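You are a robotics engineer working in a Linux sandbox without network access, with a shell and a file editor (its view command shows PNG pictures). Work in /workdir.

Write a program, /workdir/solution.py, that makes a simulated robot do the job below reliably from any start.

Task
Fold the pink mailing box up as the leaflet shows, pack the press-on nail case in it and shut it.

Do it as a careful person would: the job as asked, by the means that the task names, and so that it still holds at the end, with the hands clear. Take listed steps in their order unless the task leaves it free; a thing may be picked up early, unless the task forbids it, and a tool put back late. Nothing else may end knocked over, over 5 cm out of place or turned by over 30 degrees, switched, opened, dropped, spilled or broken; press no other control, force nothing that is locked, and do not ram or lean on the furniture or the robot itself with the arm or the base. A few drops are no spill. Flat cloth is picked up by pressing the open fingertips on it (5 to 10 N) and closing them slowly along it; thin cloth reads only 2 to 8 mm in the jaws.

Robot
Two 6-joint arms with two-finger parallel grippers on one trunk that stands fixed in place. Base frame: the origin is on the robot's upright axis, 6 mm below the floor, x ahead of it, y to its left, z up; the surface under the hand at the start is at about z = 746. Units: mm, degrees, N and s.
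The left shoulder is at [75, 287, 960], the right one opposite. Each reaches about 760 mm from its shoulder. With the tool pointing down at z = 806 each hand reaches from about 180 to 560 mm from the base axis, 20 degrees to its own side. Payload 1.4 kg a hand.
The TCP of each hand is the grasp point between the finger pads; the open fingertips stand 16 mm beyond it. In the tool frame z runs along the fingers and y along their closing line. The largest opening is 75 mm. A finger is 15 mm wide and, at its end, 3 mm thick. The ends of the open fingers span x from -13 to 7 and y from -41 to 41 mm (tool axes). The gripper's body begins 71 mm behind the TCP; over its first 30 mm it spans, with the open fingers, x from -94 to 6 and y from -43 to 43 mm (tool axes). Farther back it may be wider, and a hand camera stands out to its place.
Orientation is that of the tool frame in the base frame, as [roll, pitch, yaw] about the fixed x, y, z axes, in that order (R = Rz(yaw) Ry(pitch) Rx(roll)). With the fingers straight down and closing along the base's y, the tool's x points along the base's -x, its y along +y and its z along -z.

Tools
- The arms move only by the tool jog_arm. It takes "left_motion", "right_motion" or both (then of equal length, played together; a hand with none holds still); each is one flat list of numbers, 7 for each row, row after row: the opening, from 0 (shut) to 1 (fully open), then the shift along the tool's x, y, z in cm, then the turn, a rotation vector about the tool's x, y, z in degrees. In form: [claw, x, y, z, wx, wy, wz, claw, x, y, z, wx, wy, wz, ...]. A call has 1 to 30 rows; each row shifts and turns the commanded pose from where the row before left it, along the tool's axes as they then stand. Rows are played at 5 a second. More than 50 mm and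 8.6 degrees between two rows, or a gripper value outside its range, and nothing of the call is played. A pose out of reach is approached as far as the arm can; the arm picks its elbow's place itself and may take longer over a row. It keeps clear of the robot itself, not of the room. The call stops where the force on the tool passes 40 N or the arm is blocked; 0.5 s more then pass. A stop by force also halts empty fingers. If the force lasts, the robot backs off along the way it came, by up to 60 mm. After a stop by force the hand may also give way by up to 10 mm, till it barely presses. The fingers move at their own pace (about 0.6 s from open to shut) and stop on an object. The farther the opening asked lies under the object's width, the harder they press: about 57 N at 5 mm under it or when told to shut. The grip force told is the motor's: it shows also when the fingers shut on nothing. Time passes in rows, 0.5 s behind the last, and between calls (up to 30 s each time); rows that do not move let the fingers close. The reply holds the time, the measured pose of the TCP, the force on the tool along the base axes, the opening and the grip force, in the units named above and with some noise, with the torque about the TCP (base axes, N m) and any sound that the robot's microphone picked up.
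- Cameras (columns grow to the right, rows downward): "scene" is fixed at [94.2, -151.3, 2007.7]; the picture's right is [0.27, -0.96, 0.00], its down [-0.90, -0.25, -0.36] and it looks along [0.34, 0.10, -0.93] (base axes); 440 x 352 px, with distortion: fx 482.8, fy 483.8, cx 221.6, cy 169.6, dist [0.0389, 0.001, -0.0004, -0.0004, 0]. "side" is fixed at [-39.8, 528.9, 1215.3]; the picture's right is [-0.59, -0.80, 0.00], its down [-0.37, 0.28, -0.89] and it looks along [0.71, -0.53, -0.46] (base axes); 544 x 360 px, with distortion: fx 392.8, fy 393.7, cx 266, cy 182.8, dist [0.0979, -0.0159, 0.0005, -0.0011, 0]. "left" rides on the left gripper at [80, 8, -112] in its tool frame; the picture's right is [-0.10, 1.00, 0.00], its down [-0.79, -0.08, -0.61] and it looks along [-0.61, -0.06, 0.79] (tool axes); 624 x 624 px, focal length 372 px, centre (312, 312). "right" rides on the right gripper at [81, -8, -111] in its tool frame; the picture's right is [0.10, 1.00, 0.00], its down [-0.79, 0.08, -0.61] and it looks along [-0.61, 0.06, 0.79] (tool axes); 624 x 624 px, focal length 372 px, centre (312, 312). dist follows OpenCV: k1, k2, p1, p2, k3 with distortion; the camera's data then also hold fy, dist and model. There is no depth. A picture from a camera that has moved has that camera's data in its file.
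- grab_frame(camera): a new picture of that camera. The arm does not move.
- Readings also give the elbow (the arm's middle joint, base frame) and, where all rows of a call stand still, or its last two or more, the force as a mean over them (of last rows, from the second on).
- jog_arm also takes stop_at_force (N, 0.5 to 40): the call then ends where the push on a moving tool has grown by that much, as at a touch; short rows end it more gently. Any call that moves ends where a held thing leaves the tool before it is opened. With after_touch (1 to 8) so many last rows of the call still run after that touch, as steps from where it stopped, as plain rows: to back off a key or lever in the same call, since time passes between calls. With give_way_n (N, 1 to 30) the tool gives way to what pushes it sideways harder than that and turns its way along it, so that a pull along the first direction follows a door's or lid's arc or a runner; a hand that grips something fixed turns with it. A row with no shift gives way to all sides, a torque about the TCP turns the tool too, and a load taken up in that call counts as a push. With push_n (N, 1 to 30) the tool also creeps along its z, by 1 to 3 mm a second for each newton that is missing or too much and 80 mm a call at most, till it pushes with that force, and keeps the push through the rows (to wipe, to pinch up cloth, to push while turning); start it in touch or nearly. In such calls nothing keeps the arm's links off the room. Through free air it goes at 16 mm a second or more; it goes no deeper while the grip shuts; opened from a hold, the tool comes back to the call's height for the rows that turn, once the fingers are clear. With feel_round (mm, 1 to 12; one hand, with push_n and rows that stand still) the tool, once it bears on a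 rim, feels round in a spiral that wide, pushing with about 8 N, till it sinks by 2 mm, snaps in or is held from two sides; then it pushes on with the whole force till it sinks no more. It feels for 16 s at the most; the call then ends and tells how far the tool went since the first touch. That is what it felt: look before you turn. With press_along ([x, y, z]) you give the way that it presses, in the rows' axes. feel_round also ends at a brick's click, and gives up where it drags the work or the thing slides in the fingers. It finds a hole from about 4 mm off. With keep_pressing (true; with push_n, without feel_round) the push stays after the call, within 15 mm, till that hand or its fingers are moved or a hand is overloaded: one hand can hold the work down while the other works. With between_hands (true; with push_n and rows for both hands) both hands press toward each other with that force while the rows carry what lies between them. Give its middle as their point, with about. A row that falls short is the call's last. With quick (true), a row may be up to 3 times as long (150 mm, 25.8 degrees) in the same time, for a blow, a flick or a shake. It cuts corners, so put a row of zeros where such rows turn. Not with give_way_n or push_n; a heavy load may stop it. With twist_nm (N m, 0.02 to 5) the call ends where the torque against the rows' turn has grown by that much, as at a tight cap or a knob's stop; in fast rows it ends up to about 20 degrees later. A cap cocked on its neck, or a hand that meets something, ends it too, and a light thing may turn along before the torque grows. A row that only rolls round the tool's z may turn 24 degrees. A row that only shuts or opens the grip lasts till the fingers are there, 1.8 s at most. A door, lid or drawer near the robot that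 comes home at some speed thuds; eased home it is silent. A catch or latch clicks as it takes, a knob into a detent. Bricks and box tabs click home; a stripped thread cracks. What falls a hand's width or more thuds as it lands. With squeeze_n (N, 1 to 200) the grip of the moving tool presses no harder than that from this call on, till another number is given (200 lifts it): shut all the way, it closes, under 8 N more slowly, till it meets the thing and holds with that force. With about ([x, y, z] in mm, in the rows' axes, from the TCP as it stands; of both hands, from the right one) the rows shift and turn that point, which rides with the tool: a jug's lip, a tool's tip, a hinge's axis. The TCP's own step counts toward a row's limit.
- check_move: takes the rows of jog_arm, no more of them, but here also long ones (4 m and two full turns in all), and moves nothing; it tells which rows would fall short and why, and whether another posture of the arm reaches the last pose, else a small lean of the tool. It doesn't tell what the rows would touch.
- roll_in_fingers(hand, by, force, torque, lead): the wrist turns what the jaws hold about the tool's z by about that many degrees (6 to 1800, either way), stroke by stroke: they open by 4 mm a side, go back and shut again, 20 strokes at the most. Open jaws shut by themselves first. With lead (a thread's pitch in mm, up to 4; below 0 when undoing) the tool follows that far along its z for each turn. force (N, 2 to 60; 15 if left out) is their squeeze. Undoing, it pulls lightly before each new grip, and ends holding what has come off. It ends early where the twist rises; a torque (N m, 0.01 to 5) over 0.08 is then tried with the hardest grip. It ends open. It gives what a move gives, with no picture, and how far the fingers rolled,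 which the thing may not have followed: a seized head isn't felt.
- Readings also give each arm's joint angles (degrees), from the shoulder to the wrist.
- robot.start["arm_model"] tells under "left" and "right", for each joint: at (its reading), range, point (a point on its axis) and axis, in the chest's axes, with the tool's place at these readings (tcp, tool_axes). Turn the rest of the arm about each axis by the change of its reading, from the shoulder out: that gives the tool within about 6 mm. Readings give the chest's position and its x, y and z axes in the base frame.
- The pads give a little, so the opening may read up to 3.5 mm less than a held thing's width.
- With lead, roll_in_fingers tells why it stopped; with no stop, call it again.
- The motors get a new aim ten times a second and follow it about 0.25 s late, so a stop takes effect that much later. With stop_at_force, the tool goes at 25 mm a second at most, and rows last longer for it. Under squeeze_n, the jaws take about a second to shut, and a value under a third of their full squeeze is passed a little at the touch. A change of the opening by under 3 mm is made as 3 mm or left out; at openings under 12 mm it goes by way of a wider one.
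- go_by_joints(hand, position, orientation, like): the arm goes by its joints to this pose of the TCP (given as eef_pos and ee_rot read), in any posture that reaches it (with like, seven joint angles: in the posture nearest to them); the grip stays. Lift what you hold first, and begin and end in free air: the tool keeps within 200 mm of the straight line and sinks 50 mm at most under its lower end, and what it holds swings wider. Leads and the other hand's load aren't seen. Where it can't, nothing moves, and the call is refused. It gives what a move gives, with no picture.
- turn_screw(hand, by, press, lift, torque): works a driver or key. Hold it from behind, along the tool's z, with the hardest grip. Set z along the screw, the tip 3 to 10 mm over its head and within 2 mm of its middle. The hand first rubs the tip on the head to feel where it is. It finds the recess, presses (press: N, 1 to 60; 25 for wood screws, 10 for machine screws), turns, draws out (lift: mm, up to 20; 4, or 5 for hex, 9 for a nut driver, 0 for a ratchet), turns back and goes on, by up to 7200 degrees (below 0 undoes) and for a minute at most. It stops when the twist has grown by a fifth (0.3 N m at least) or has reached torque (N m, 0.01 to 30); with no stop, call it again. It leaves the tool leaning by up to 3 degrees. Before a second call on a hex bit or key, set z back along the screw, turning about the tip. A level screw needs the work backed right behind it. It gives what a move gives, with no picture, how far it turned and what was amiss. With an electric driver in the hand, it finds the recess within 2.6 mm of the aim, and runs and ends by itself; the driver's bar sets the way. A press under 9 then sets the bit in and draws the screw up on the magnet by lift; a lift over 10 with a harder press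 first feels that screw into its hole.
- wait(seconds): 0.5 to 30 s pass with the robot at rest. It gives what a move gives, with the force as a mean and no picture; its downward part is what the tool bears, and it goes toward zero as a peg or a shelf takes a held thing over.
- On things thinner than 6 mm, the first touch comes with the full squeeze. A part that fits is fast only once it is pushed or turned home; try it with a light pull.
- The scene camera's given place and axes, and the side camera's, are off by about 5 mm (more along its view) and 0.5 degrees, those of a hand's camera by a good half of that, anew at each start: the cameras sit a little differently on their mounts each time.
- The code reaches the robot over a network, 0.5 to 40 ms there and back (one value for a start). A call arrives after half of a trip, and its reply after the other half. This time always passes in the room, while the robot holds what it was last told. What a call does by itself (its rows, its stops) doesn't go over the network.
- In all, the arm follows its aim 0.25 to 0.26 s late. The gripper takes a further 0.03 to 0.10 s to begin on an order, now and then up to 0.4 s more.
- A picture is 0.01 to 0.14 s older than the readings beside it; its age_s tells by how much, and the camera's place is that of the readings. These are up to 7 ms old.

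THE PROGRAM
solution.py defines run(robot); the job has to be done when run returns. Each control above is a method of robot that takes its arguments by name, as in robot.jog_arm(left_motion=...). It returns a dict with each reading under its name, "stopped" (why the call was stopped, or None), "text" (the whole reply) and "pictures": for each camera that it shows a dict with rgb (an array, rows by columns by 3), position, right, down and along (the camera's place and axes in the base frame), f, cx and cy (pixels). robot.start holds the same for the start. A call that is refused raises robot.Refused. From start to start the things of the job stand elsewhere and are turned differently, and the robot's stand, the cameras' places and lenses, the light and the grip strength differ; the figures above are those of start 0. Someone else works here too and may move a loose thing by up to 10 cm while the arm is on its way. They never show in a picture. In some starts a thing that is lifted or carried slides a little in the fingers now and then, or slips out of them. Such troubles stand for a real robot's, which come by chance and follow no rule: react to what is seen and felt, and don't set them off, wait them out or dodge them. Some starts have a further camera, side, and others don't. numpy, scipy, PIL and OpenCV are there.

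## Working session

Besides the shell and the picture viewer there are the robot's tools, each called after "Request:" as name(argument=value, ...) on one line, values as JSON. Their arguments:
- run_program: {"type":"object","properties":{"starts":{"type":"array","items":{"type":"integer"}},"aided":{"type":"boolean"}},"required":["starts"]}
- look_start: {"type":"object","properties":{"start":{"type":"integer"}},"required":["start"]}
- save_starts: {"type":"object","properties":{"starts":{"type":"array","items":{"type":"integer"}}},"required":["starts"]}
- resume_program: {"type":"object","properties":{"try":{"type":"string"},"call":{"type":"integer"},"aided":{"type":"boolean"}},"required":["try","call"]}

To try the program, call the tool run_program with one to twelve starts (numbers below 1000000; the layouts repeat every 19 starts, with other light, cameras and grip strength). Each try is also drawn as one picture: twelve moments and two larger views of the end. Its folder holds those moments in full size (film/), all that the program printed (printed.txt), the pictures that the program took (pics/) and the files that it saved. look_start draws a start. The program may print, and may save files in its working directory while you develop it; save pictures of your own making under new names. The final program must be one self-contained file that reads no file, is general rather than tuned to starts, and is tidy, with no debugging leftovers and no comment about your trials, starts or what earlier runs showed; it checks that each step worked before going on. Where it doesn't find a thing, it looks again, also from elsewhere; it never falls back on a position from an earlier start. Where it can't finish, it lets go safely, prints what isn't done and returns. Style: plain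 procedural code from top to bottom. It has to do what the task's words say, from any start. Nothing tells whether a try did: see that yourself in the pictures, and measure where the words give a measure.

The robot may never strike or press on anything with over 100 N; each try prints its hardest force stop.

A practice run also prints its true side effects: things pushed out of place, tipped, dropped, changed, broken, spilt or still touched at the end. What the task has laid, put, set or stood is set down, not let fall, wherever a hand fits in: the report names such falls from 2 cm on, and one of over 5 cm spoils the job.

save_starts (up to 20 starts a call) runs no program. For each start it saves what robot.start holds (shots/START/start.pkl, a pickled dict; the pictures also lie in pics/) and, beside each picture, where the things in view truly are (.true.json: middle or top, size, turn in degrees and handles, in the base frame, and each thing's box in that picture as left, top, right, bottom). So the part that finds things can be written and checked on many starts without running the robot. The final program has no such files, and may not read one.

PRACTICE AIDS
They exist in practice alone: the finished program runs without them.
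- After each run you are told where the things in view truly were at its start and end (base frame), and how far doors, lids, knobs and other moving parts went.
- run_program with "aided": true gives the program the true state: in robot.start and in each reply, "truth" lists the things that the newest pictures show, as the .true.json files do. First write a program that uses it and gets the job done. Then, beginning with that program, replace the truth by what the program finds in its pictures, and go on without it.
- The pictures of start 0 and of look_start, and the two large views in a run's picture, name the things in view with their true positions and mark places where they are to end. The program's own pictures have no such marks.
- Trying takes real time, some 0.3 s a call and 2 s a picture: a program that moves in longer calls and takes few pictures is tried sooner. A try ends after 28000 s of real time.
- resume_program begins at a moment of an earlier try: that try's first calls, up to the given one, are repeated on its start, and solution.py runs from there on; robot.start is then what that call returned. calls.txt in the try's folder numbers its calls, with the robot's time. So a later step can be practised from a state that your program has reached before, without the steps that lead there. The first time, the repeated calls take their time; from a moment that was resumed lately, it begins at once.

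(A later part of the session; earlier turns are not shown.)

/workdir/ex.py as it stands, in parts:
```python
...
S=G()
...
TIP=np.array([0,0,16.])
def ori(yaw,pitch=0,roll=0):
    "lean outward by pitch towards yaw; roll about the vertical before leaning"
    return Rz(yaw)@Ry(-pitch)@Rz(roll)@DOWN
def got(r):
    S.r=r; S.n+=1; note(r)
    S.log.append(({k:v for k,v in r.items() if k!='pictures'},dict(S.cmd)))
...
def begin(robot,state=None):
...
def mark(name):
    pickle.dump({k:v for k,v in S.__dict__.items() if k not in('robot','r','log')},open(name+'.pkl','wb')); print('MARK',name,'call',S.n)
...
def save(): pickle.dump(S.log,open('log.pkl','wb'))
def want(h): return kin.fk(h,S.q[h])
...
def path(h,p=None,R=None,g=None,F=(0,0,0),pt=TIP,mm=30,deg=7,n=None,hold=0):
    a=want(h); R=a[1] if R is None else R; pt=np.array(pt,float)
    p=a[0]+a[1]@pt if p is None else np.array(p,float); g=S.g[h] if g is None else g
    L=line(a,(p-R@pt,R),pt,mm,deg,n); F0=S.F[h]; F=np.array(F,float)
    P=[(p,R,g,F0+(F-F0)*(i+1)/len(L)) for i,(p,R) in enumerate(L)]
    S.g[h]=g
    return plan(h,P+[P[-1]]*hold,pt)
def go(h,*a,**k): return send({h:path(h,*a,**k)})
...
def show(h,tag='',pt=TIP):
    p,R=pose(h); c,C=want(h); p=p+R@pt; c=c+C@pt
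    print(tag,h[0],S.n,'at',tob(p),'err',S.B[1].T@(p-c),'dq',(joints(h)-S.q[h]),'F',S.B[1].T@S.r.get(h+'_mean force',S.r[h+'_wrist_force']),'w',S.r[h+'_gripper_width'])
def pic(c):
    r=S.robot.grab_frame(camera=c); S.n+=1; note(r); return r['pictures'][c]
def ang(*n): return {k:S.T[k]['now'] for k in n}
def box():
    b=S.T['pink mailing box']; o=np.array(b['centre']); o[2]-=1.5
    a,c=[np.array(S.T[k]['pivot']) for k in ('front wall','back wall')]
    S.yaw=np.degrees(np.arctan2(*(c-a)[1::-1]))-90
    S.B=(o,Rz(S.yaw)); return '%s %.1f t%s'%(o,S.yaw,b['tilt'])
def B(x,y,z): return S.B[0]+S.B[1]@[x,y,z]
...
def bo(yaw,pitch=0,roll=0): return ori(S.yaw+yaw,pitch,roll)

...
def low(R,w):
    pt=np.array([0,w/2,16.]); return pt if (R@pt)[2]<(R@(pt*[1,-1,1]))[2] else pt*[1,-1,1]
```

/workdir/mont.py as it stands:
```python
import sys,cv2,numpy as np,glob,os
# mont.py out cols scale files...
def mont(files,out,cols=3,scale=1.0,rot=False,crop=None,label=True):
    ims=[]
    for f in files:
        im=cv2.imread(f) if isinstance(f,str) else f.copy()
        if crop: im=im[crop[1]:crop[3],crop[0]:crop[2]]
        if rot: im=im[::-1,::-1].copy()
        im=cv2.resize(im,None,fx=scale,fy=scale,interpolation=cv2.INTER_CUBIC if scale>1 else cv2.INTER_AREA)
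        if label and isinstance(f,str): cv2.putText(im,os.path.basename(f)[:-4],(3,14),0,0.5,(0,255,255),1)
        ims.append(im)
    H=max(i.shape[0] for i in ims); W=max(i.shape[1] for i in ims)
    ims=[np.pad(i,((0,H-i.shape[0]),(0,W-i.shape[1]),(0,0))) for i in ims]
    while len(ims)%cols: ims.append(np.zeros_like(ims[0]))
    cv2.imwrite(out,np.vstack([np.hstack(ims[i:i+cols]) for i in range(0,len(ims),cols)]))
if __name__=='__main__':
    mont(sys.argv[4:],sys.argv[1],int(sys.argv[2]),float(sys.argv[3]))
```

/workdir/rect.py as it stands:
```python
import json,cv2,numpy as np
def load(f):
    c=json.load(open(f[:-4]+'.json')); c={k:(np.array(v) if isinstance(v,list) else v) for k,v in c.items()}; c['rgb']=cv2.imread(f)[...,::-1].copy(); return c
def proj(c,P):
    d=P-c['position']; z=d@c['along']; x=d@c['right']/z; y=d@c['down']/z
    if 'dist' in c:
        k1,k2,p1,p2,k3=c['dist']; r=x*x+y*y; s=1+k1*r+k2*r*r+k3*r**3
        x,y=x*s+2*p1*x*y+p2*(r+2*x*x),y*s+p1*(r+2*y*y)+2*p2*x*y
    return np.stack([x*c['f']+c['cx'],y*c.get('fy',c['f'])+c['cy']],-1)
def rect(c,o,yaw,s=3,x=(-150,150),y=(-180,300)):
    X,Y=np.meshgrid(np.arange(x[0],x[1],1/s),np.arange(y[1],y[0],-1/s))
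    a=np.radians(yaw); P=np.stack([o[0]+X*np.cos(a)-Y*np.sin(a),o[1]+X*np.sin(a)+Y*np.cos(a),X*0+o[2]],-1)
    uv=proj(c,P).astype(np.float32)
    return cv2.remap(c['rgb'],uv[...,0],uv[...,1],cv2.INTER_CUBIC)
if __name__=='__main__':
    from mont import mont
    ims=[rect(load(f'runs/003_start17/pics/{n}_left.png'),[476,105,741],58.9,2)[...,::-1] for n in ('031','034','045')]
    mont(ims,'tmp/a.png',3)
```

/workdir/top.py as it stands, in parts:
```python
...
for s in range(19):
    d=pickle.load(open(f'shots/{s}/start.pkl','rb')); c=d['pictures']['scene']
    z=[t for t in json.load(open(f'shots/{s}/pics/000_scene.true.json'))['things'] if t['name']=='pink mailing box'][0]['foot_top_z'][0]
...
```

```bash
cd /workdir; cat > colfit.py <<'E'
import pickle,re,numpy as np,kin
from scipy.optimize import least_squares
np.set_printoptions(precision=0,suppress=True,linewidth=200)
D=pickle.load(open('runs/008_start0/col.pkl','rb'))
def frames(h,p,R):
    q,e=kin.ik(h,p,R); P,Q,pts,ax=kin.fk(h,q,True)
    z=Q[:,2]; y5=ax[4]; 
    # tool, link5 (about roll axis), link4, forearm
    o5=P+Q@[-44,0,-166]
    F5=np.c_[y5,np.cross(z,y5),z]
    x4=np.cross(ax[3],y5); F4=np.c_[y5,ax[3],np.cross(y5,ax[3])]
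    u=pts[3]-pts[2]; u/=np.linalg.norm(u); F3=np.c_[np.cross(ax[3],u),ax[3],u]
    if h=='right': F5=np.c_[-y5,np.cross(z,-y5),z]; F4=np.c_[-y5,ax[3],np.cross(-y5,ax[3])]
    return np.array([P,o5,o5,pts[3]]),np.array([Q,F5,F4,F3]),e
X=[];free=[]
for ml,mr,g,t in D:
    if 'left hand' in t: continue
    m=re.search(r'right hand would fall short: row 3 \(row 3: the arm would meet the other arm; short by ([\d.]+) mm and 0',t)
    if m: s=float(m[1])
    elif 'every' in t: s=0
    else: continue
    if s>340: continue
    a=frames('left',*ml[-1]); b=frames('right',mr[-1][0]-[0,s,0],mr[-1][1])
    X.append((a[0],a[1],b[0],b[1],g,s>0))
print(len(X),sum(x[5] for x in X))
pickle.dump(X,open('tmp/colX.pkl','wb'))
print(X[0][0],X[0][1].round(1)*10)
E
python3 colfit.py; cat > col.py <<'E'
import numpy as np
def segd(a,b,c,d):
    u=b-a;v=d-c;w=a-c
    A=(u*u).sum(-1)+1e-9;Bq=(u*v).sum(-1);C=(v*v).sum(-1)+1e-9;Dq=(u*w).sum(-1);E=(v*w).sum(-1)
    s=np.clip((Bq*E-C*Dq)/(A*C-Bq*Bq+1e-6),0,1); t=np.clip((Bq*s+E)/C,0,1); s=np.clip((Bq*t-Dq)/A,0,1)
    return np.linalg.norm(w+s[...,None]*u-t[...,None]*v,axis=-1)
E
cat > colfit2.py <<'E'
import pickle,numpy as np
from col import segd
from scipy.optimize import least_squares
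np.set_printoptions(precision=0,suppress=True,linewidth=200)
X=pickle.load(open('tmp/colX.pkl','rb'))
oa,Fa,ob,Fb,g,hit=[np.array([x[i] for x in X]) for i in range(6)]
# link, a, b, r, finger sign
caps=[(0,[-44,0,-150],[-44,0,-90],35,0),(0,[-5,-30,-78],[-5,30,-78],18,0),(0,[-83,-30,-78],[-83,30,-78],18,0),
(0,[0,3,10],[0,12,-55],8,1),(0,[0,-3,10],[0,-12,-55],8,-1),(0,[0,3,10],[-80,12,-60],8,1),(0,[0,-3,10],[-80,-12,-60],8,-1),
(0,[-20,0,-130],[85,0,-120],12,0),(1,[-20,0,0],[50,0,0],33,0),(2,[40,0,0],[40,0,-70],33,0),(2,[0,-30,-74],[0,30,-74],33,0),(3,[0,0,0],[0,0,-250],30,0)]
link=np.array([c[0] for c in caps]); sg=np.array([c[4] for c in caps])
x0=np.array([[*c[1],*c[2],c[3]] for c in caps],float)
def D(x):
    x=x.reshape(-1,7); out=[]
    for o,F in ((oa,Fa),(ob,Fb)):
        sh=g[:,None,None]*sg[None,:,None]*np.array([0,37.5,0])
        out.append([o[:,link]+np.einsum('ncij,ncj->nci',F[:,link],x[None,:,k:k+3]+sh) for k in (0,3)])
    (a,b),(c,d)=out
    return segd(a[:,:,None],b[:,:,None],c[:,None],d[:,None])-x[:,6][None,:,None]-x[:,6][None,None]
def res(x):
    m=D(x).min((1,2)); return np.r_[np.where(hit,m,np.minimum(m,0)),(x-x0.ravel())*.08]
print(np.percentile(D(x0).min((1,2))[hit],[1,10,50,90,99]))
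r=least_squares(res,x0.ravel(),loss='soft_l1',f_scale=3,max_nfev=40)
print(np.percentile(D(r.x).min((1,2))[hit],[1,10,50,90,99]))
print(r.x.reshape(-1,7)); d=D(r.x)[hit]; k=d.reshape(len(d),-1).argmin(1); print(np.bincount(k//len(caps)),np.bincount(k%len(caps)))
pickle.dump((link,sg,r.x.reshape(-1,7)),open('caps.pkl','wb'))
E
time python3 colfit2.py
```

```text
591 411
[[371.  45. 809.]
 [447. 174. 893.]
 [447. 174. 893.]
 [440. 176. 967.]] [[[-10.  -2.  -2.]
  [  1.   6.  -8.]
  [  3.  -8.  -6.]]

 [[  9.  -3.  -2.]
  [ -3.  -5.  -8.]
  [  1.   8.  -6.]]

 [[  9.   3.  -1.]
  [ -3.  10.   0.]
  [  1.  -0.  10.]]

 [[ -6.   3.   7.]
  [  2.  10.  -2.]
  [ -7.  -0.  -7.]]]
[-52. -42. -23.   7.  31.]
[-9. -4.  0.  5. 13.]
[[ -64.  -26. -148.  -26.   -5.  -82.    1.]
 [  -7.  -69.  -72.   -0.   33. -102.    1.]
 [-113.  -53.  -64.  -33.   84.  -86.    2.]
 [  22.    1.    4.   -0.   42.  -66.    1.]
 [   4.   -6.   12.   22.  -17.  -95.    1.]
 [  33.    6.   57. -103.   29.  -71.    1.]
 [  76.   12.   68.  -88.  -39.  -49.    1.]
 [ -14.   -1. -133.  101.    1. -126.    3.]
 [   4.    1.  -23.   77.    2.   -1.   30.]
 [  67.   13.  -33.   73.  -16.  -47.    3.]
 [   6.  -11.  -68.  -20.   15.  -73.    3.]
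 [   9.   -7.   25.  -96.    6. -234.   39.]]
[  9  25  51   4  21  36  45  29 137  29   8  17] [  7  14  54  27   9  57  20  47 139  20   9   8]
real	0m35.121s
user	0m33.747s
sys	0m5.150s
```

```bash
cd /workdir; cat >> rect.py <<'E'
def ray(c,uv):
    uv=np.array(uv,float); x=(uv[...,0]-c['cx'])/c['f']; y=(uv[...,1]-c['cy'])/c.get('fy',c['f'])
    if 'dist' in c:
        x0,y0=x,y
        for _ in range(5):
            r=x*x+y*y; s=1+c['dist'][0]*r+c['dist'][1]*r*r; x,y=x0/s,y0/s
    return x[...,None]*c['right']+y[...,None]*c['down']+c['along']
def hit(c,uv,z):
    d=ray(c,uv); return c['position']+d*((z-c['position'][2])/d[...,2])[...,None]
E
python3 -c "
from rect import *
c=load('shots/0/pics/000_scene.png')
P=hit(c,[[426,189],[170,304]],746); print(P); u=P[0]-P[1]; u/=np.linalg.norm(u); print(np.degrees(np.arctan2(u[1],u[0])),P[0]@[-u[1],u[0],0])"
```

```text
[[ 652.95368396 -575.56618509  746.        ]
 [ 173.3949273     5.96512902  746.        ]]
-50.48936404045536 137.57045533460814
```

```bash
cd /workdir; cat > solution.py <<'E'
import sys; sys.path.insert(0,'/workdir')
from ex import *
def run(robot):
    begin(robot); print(box())
    L,Rr=H
    go(Rr,[300,-330,900],ori(0,10))
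    R=bo(-80,25,0)
    go(L,B(20,30,60),R,1)
    go(L,B(20,30,3),mm=15)
    go(L,F=(0,0,-5),n=2); show(L)
    d=np.array([370,-90,0])-S.B[0]*[1,1,0]
    go(L,B(20,30,3)+d,F=(0,0,-5),mm=20); print(box()); show(L); pic(L)
    d=np.array([370,-90,0])-S.B[0]*[1,1,0]
    go(L,want(L)[0]+want(L)[1]@TIP+d,F=(0,0,-5),mm=20); print(box()); show(L)
    go(L,F=(0,0,0),n=2); go(L,B(20,30,40),g=0); go(L,B(55,30,30),bo(-100,35)); go(L,B(55,30,3),mm=15); go(L,F=(0,0,-15),n=3); show(L)
    R=bo(0,35,90); pt=low(R,75)
    go(Rr,B(-160,-10,30),R,1,pt=pt); go(Rr,B(-150,-10,-15),pt=pt,mm=15); show(Rr,pt=pt)
    go(Rr,B(-118,-10,-15),pt=pt,mm=10); show(Rr,pt=pt); print(ang('left side'),box())
    pic(Rr); pic('scene')
    mark('a')
    for x,z in ((-118,0),(-118,10),(-112,20),(-102,28),(-92,28),(-82,28),(-72,26)):
        go(Rr,B(x,-10,z),pt=pt,mm=8); show(Rr,pt=pt); print(ang('left side','left back ear','left front ear'),box())
        if x>-118 or z==10:
            go(Rr,B(-140,-10,min(z-10,10)),pt=pt,mm=12); print('   rest',ang('left side')); go(Rr,B(-122,-10,5),pt=pt,mm=12)
    for i in range(3):
        got(robot.wait(seconds=4)); print(ang('left side'))
    pic(Rr)
    mark('b')
    save()
E
```

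```text
(no output)
```

Request:
run_program(starts=[0], aided=true)

```text
start 0: the program ran to its end; ended at 64 s after 43 calls; force stops 0; side effects: nail box is still touched; nail box left side is still touched; picture: runs/009_start0/film.png
truly, at the start (base frame, mm): pink mailing box middle [484.0, 27.0, 748.0], turned 38.0 degrees; press-on nail case middle [670.0, -242.0, 757.0], turned -140.0 degrees; pink mailing box inside top [482.0, 29.0, 749.0], turned 38.0 degrees; pink mailing box left lid wing middle [296.0, 107.0, 748.0], turned to 0.0 degrees (shut 90.0, open 0.0); pink mailing box left front ear middle [456.0, -113.0, 748.0], turned to -0.0 degrees (shut 90.0, open 0.0); pink mailing box left side middle [399.0, -40.0, 748.0], turned to 0.0 degrees (shut 90.0, open 0.0); pink mailing box left back ear middle [343.0, 31.0, 748.0], turned to 0.0 degrees (shut 90.0, open 0.0); pink mailing box lid middle [374.0, 165.0, 748.0], turned to 0.0 degrees (shut 90.0, open 0.0); pink mailing box lid flap middle [324.0, 229.0, 748.0], turned to 0.0 degrees (shut 90.0, open 0.0); pink mailing box back wall middle [427.0, 98.0, 748.0], turned to -0.0 degrees (shut 90.0, open 0.0); pink mailing box front wall middle [540.0, -44.0, 748.0], turned to -0.0 degrees (shut 90.0, open 0.0); pink mailing box wall top middle [555.0, -63.0, 748.0], turned to -0.0 degrees (shut 90.0, open 0.0); pink mailing box inner wall middle [570.0, -83.0, 748.0], turned to 0.0 degrees (shut 90.0, open 0.0); pink mailing box right lid wing middle [449.0, 228.0, 748.0], turned to 0.0 degrees (shut 90.0, open 0.0); pink mailing box right back ear middle [512.0, 165.0, 748.0], turned to 0.0 degrees (shut 90.0, open 0.0); pink mailing box right side middle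 [568.0, 94.0, 748.0], turned to 0.0 degrees (shut 90.0, open 0.0)
truly, at the end (base frame, mm): pink mailing box middle [378.0, -92.0, 748.0], turned 35.0 degrees; press-on nail case middle [670.0, -242.0, 757.0], turned -140.0 degrees; pink mailing box inside top [377.0, -91.0, 750.0], turned 35.0 degrees; pink mailing box left side middle [290.0, -155.0, 748.0], turned to -1.0 degrees (shut 90.0, open 0.0); pink mailing box right side middle [466.0, -29.0, 748.0], turned to 0.2 degrees (shut 90.0, open 0.0); pink mailing box right back ear middle [413.0, 44.0, 748.0], turned to 0.1 degrees (shut 90.0, open 0.0); pink mailing box left front ear middle [344.0, -230.0, 748.0], turned to 0.0 degrees (shut 90.0, open 0.0); pink mailing box back wall middle [325.0, -18.0, 748.0], turned to 0.0 degrees (shut 90.0, open 0.0); pink mailing box left back ear middle [238.0, -81.0, 748.0], turned to 0.2 degrees (shut 90.0, open 0.0); pink mailing box front wall middle [430.0, -166.0, 748.0], turned to 0.0 degrees (shut 90.0, open 0.0); pink mailing box right front ear middle [520.0, -105.0, 748.0], turned to 0.0 degrees (shut 90.0, open 0.0); pink mailing box right lid wing middle [354.0, 111.0, 748.0], turned to 0.0 degrees (shut 90.0, open 0.0); pink mailing box wall top middle [445.0, -186.0, 748.0], turned to -0.0 degrees (shut 90.0, open 0.0); pink mailing box lid middle [276.0, 51.0, 748.0], turned to -0.0 degrees (shut 90.0, open 0.0); pink mailing box inner wall middle [459.0, -206.0, 748.0], turned to -0.0 degrees (shut 90.0, open 0.0); pink mailing box left lid wing middle [194.0, -3.0, 748.0], turned to 0.0 degrees (shut 90.0, open 0.0)
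truly, parts that move: pink mailing box left lid wing turns from 90 (shut) to 0 (open) degrees: 0 at the start, 0 to 0 on the way, 0 at the end; pink mailing box left front ear turns from 90 (shut) to 0 (open) degrees: -0 at the start, -0 to -0 on the way, 0 at the end; pink mailing box left side turns from 90 (shut) to 0 (open) degrees: 0 at the start, -2.2 to 2.3 on the way, -1 at the end; pink mailing box left back ear turns from 90 (shut) to 0 (open) degrees: 0 at the start, 0 to 0.2 on the way, 0.2 at the end; pink mailing box lid turns from 90 (shut) to 0 (open) degrees: 0 at the start, 0 to 0 on the way, -0 at the end; pink mailing box lid flap turns from 90 (shut) to 0 (open) degrees: 0 at the start, 0 to 0 on the way, 0 at the end; pink mailing box back wall turns from 90 (shut) to 0 (open) degrees: -0 at the start, -0 to 0.1 on the way, 0 at the end; pink mailing box front wall turns from 90 (shut) to 0 (open) degrees: -0 at the start, -0 to 0.1 on the way, 0 at the end
420.  -56.  746.5] 36.5 t0
 l 7 at [-17.5  27.6  11.9] err [23.8 -5.3  8.9] dq [-1.5 -0.6 -0.7 -0.2  3.4 -0.9] F [3.  3.2 8.7] w 74.5
[383.  -86.  746.5] 36.5 t0
 l 9 at [-35.5  30.4  13.2] err [18.7 -7.  10.2] dq [-1.  -1.1 -0.  -0.6  3.3 -0.1] F [ 2.4 -0.6  5.6] w 74.9
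 l 14 at [54.6 31.   6.2] err [-0.4  1.   3.2] dq [ 0.1 -0.8  0.6 -0.   0.1 -0.2] F [-0.8  1.3 18.8] w 0.0
  ! 15 None {'right hand out of reach, approached as far as the arm can': "row 18 (row 18: the arm would meet the robot's body; short by 10.0 mm and 6.0 degrees)"}
 r 17 at [-151.   -10.2  -15.5] err [-1.  -0.2 -0.5] dq [-0.1  0.1  0.   0.1  0.  -0.1] F [-0.9 -0.1  2.5] w 74.9
 r 18 at [-128.9  -10.4  -19.5] err [-10.8  -0.4  -4.5] dq [-0.1  0.2  0.3  1.9 -0.2 -0.2] F [-2.5  0.1  1.2] w 74.9
{'left side': -0.0} [377.  -92.  746.5] 35.5 t0
MARK a call 20
 r 21 at [-124.7  -10.2   -2.2] err [-6.7 -0.2 -2.2] dq [-0.1 -0.3  0.5  0.8 -0.3  0.1] F [ 0.6 -0.4 -1.3] w 74.9
{'left side': 2.3, 'left back ear': 0.1, 'left front ear': 0.0} [377.  -92.  746.5] 35.5 t0
 r 22 at [-117.9   -9.1   11. ] err [0.1 0.9 1. ] dq [-0.  -0.5  0.1  0.3 -0.3  0.1] F [-0.1 -0.  -1.5] w 74.9
{'left side': 1.3, 'left back ear': 0.1, 'left front ear': 0.0} [377.  -92.  746.5] 35.9 t0
   rest {'left side': 1.3}
 r 25 at [-109.8  -10.7   21.8] err [ 2.2 -0.7  1.8] dq [-0.3 -0.3 -0.3  0.3 -0.2 -0.4] F [ 0.   0.  -2.4] w 74.9
{'left side': 1.3, 'left back ear': 0.1, 'left front ear': 0.0} [377.  -92.  746.5] 35.9 t0
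   rest {'left side': 1.3}
 r 28 at [-100.1   -9.8   29.9] err [1.9 0.2 1.9] dq [-0.1 -0.3 -0.3  0.4 -0.2 -0.3] F [-0.3 -0.  -0.9] w 74.9
{'left side': 0.0, 'left back ear': 0.1, 'left front ear': 0.0} [377.  -92.  746.5] 35.9 t0
   rest {'left side': 0.0}
 r 31 at [-90.2  -9.7  30.8] err [1.8 0.3 2.8] dq [ 0.1 -0.3 -0.6  0.9  0.1  0. ] F [-0.6  0.5 -0.8] w 74.9
{'left side': 0.0, 'left back ear': 0.2, 'left front ear': 0.0} [378.  -92.  746.5] 35.9 t0
   rest {'left side': 0.0}
 r 34 at [-80.6 -10.5  27. ] err [ 1.4 -0.5 -1. ] dq [-0.2  0.5 -0.2 -0.3 -0.2 -0.4] F [-1.1  0.4  0.7] w 74.9
{'left side': -0.0, 'left back ear': 0.2, 'left front ear': 0.0} [378.  -92.  746.5] 35.5 t0
   rest {'left side': -0.0}
 r 37 at [-72.1 -11.2  25.3] err [-0.1 -1.2 -0.7] dq [-0.4  0.3 -0.2  0.2 -0.3 -0.4] F [-1.4 -0.6 -0.9] w 74.9
{'left side': 0.0, 'left back ear': 0.2, 'left front ear': 0.0} [378.  -92.  746.5] 35.5 t0
   rest {'left side': 0.0}
{'left side': -1.0}
{'left side': -1.0}
{'left side': -1.0}
MARK b call 43
```

```bash
cd /workdir; head -3 runs/009_start0/printed.txt; python3 -c "
from mont import *
f=sorted(glob.glob('runs/009_start0/pics/0*.png'))[4:]
mont(f[:3],'tmp/a.png',3,1,False)"
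```

```text
[484.   27.  746.5] 38.2 t0
 l 6 at [19.1 30.9  8.5] err [-0.9  0.9  5.5] dq [-0.2 -0.8 -0.1  1.  -0.8 -0.4] F [ 1.1 -1.1 11. ] w 74.9
[420.  -56.  746.5] 36.5 t0
```

View /workdir/tmp/a.png

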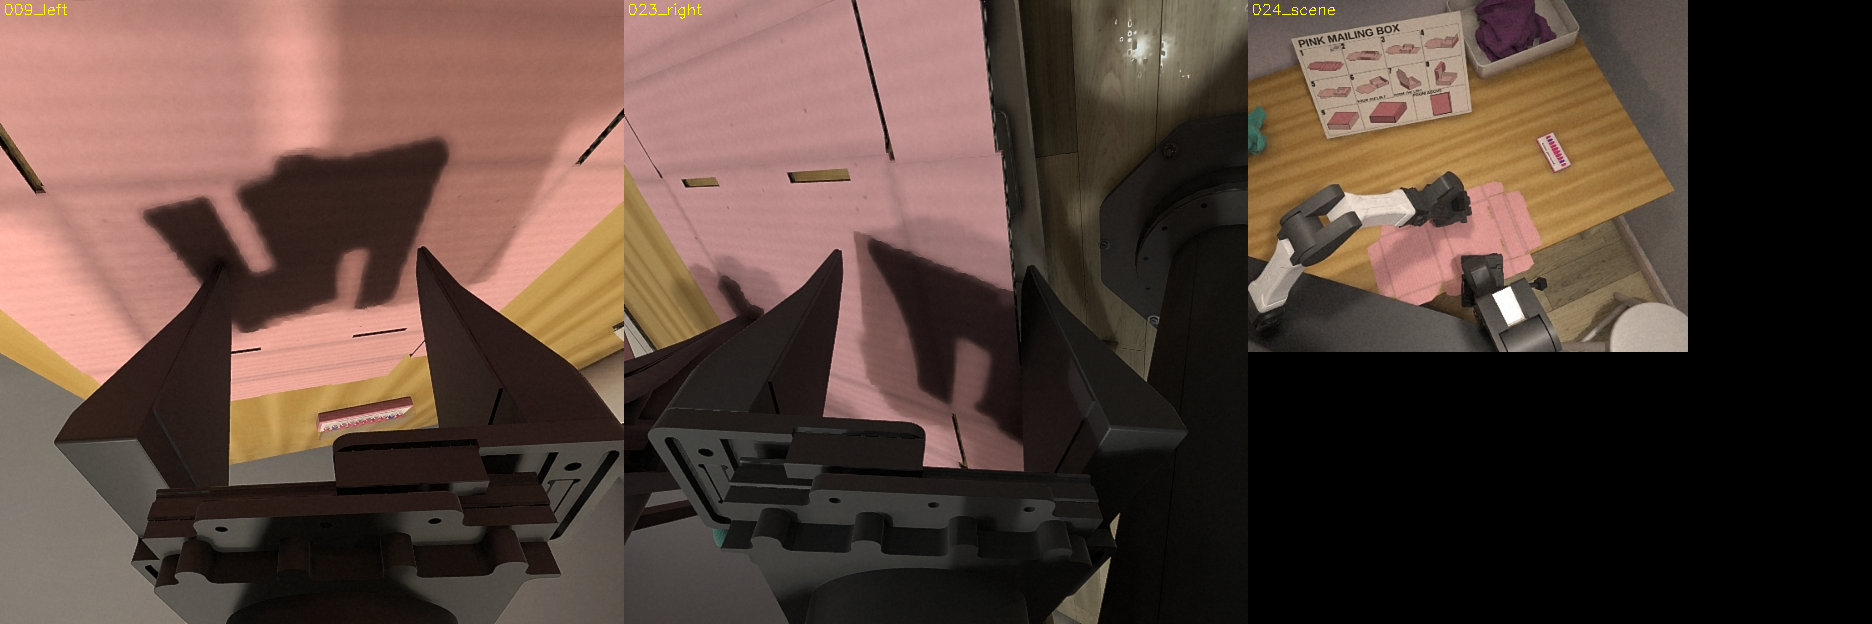

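```bash
cd /workdir; python3 -c "
from mont import *
def c(f,x0,y0,x1,y1):
    im=cv2.imread(f)[y0:y1,x0:x1]
    return cv2.resize(im,None,fx=600/(x1-x0),fy=600/(x1-x0),interpolation=cv2.INTER_NEAREST)
ims=[c('runs/009_start0/pics/023_right.png',340,220,490,370),c('runs/004_start0/pics/005_right.png',10,90,210,240),c('runs/006_start0/pics/010_right.png',200,40,400,300)]
mont(ims,'tmp/a.png',3,1)
"
```

```text
(no output)
```

View /workdir/tmp/a.png

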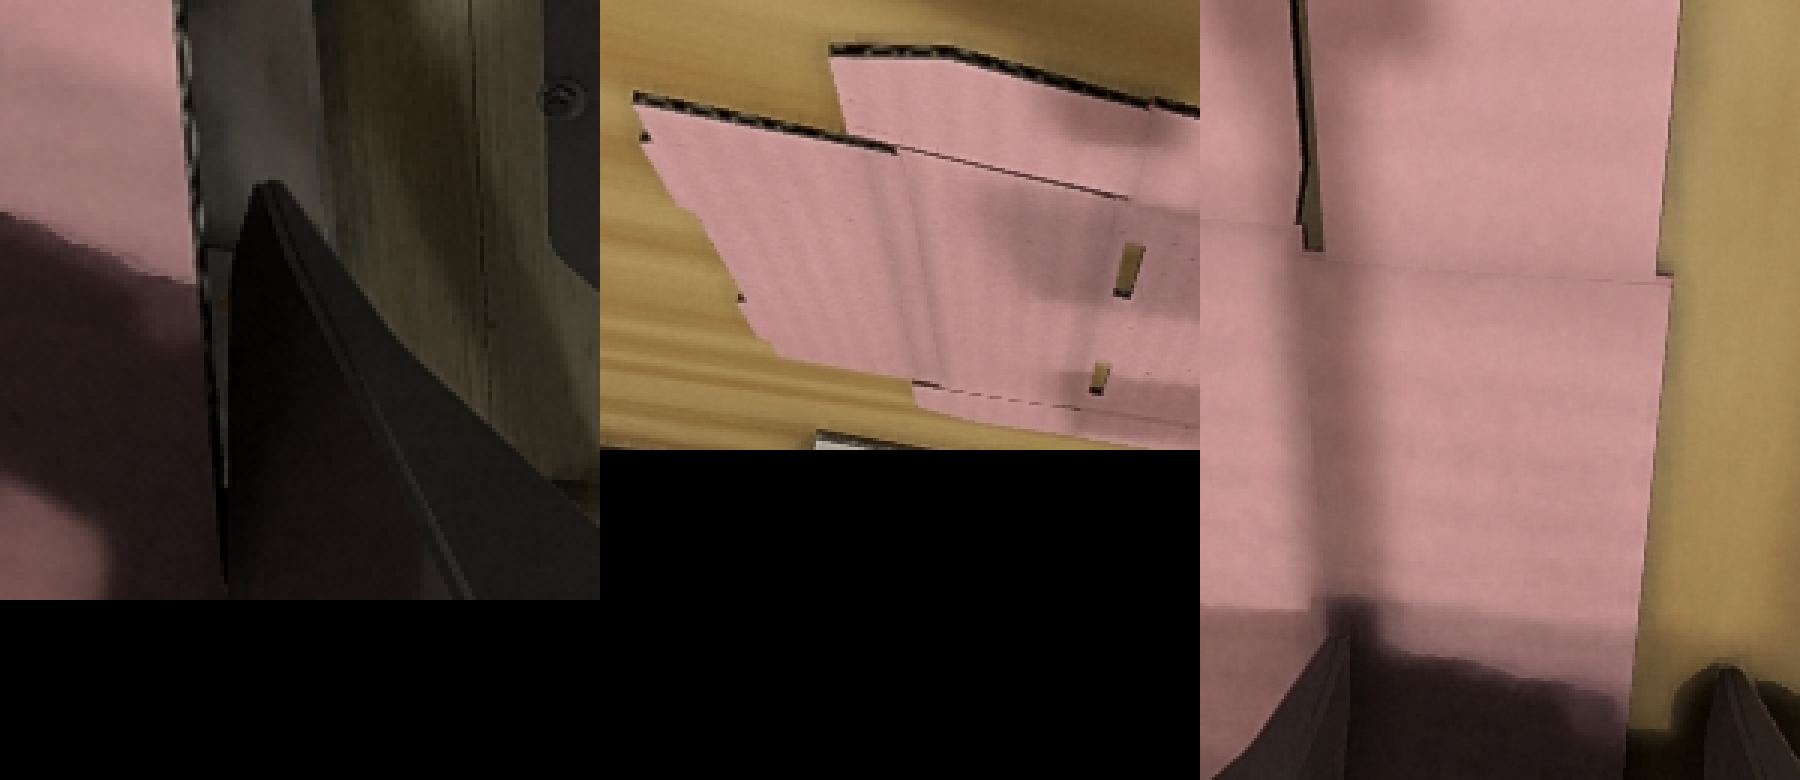

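```bash
cd /workdir; cat > trk.py <<'E'
import numpy as np, cv2
from scipy.spatial.transform import Rotation as Rot
from rect import proj,load,hit,ray
T=3.0
def mir(p): return [(-x,y) for x,y in p[::-1]]
def sym(p): return p+mir(p)
# name: (parent, hinge point, hinge axis, outline)
PAN={'base':(None,None,None,sym([(86.5,-69),(86.5,69)])),
 'front':('base',(0,-69),(-1,0),sym([(86.5,-112),(86.5,-69)])),
 'top':('front',(0,-112),(-1,0),sym([(84,-119),(84,-112)])),
 'inner':('top',(0,-119),(-1,0),sym([(29,-160),(31,-163),(64,-163),(66,-160),(81,-160),(83,-119)])),
 'back':('base',(0,69),(1,0),sym([(86.5,69),(86.5,112)])),
 'lid':('back',(0,112),(1,0),sym([(82,112),(82,240)])),
 'flap':('lid',(0,240),(1,0),sym([(76,240),(66,275)]))}
for s,n in ((1,'R'),(-1,'L')):
    f=(lambda p:p) if s>0 else mir
    PAN['side'+n]=('base',(s*86.5,0),(0,-s),f([(86.5,-65.7),(129.5,-65.7),(129.5,65.7),(86.5,65.7)]))
    PAN['fear'+n]=('side'+n,(0,-65.7),(-1,0),f([(88,-65.7),(88,-120),(118,-120),(127.5,-103),(127.5,-65.7)]))
    PAN['bear'+n]=('side'+n,(0,65.7),(1,0),f([(88,65.7),(127.5,65.7),(127.5,98),(117,114.7),(88,114.7)]))
    PAN['wing'+n]=('lid',(s*82,0),(0,-s),f([(82,117),(91,121),(104,136),(114,157),(114,221),(82,233)]))
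NAMES=list(PAN)
TRUE={'front':'front wall','top':'wall top','inner':'inner wall','back':'back wall','lid':'lid','flap':'lid flap'}
for n,w in (('L','left'),('R','right')): TRUE.update({'side'+n:w+' side','fear'+n:w+' front ear','bear'+n:w+' back ear','wing'+n:w+' lid wing'})
def frames(A):
    F={'base':(np.eye(3),np.zeros(3))}
    for n in NAMES[1:]:
        par,p,ax,_=PAN[n]; p=np.array([*p,T/2]); Q=Rot.from_rotvec(np.radians(A.get(n,0))*np.array([*ax,0])).as_matrix()
        R,t=F[par]; F[n]=(R@Q,t+R@(p-Q@p))
    return F
def inpoly(P,x,y):
    P=np.array(P); ins=np.zeros(x.shape,bool)
    for (a,b),(c,d) in zip(P,np.roll(P,-1,0)):
        if b!=d: ins^=((b>y)!=(d>y))&(x<(c-a)*(y-b)/(d-b)+a)
    return ins
def samples(step=4):
    out=[]
    for k,n in enumerate(NAMES):
        P=np.array(PAN[n][3],float)
        polys=[P]
        if n=='base': polys+=[np.array(q) for q in (SLOT,mir(SLOT))]
        for P in polys:
          for a,b in zip(P,np.roll(P,-1,0)):
            L=np.linalg.norm(b-a); m=max(1,int(L/step)); u=(b-a)/L; nr=np.array([u[1],-u[0]])
            for t in (np.arange(m)+.5)/m:
                p=a+(b-a)*t; o=p+nr*.3
                nb=[j for j,x in enumerate(NAMES) if x!=n and inpoly(PAN[x][3],o[:1],o[1:])[0]]
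                out.append((k,*p,*nr,nb[0] if nb else -1))
    return np.array(out)
SLOT=[(29,-66),(29,-60.5),(65.5,-60.5),(65.5,-66)]
SM=samples()
def pinkness(rgb,col=None,where=None):
    f=cv2.GaussianBlur(rgb.astype(np.float32),(0,0),.7)+6
    a=np.log(f[...,0]/f[...,1]); b=np.log(f[...,2]/f[...,1]); v=f.sum(-1)/3
    return a,b,v
E
cat > t1.py <<'E'
from trk import *; from mont import mont; import pickle
ims=[]
for s in (0,2,4,6,9,12,13,15,16,18):
    d=pickle.load(open(f'shots/{s}/start.pkl','rb'))
    a,b,v=pinkness(d['pictures']['left']['rgb'])
    ims.append(np.clip(np.hstack([a*300+50,b*300+160,(a+b)*200+80]),0,255).astype(np.uint8)[...,None].repeat(3,-1))
mont(ims,'tmp/a.png',2,.5)
E
python3 t1.py
```

```text
(no output)
```

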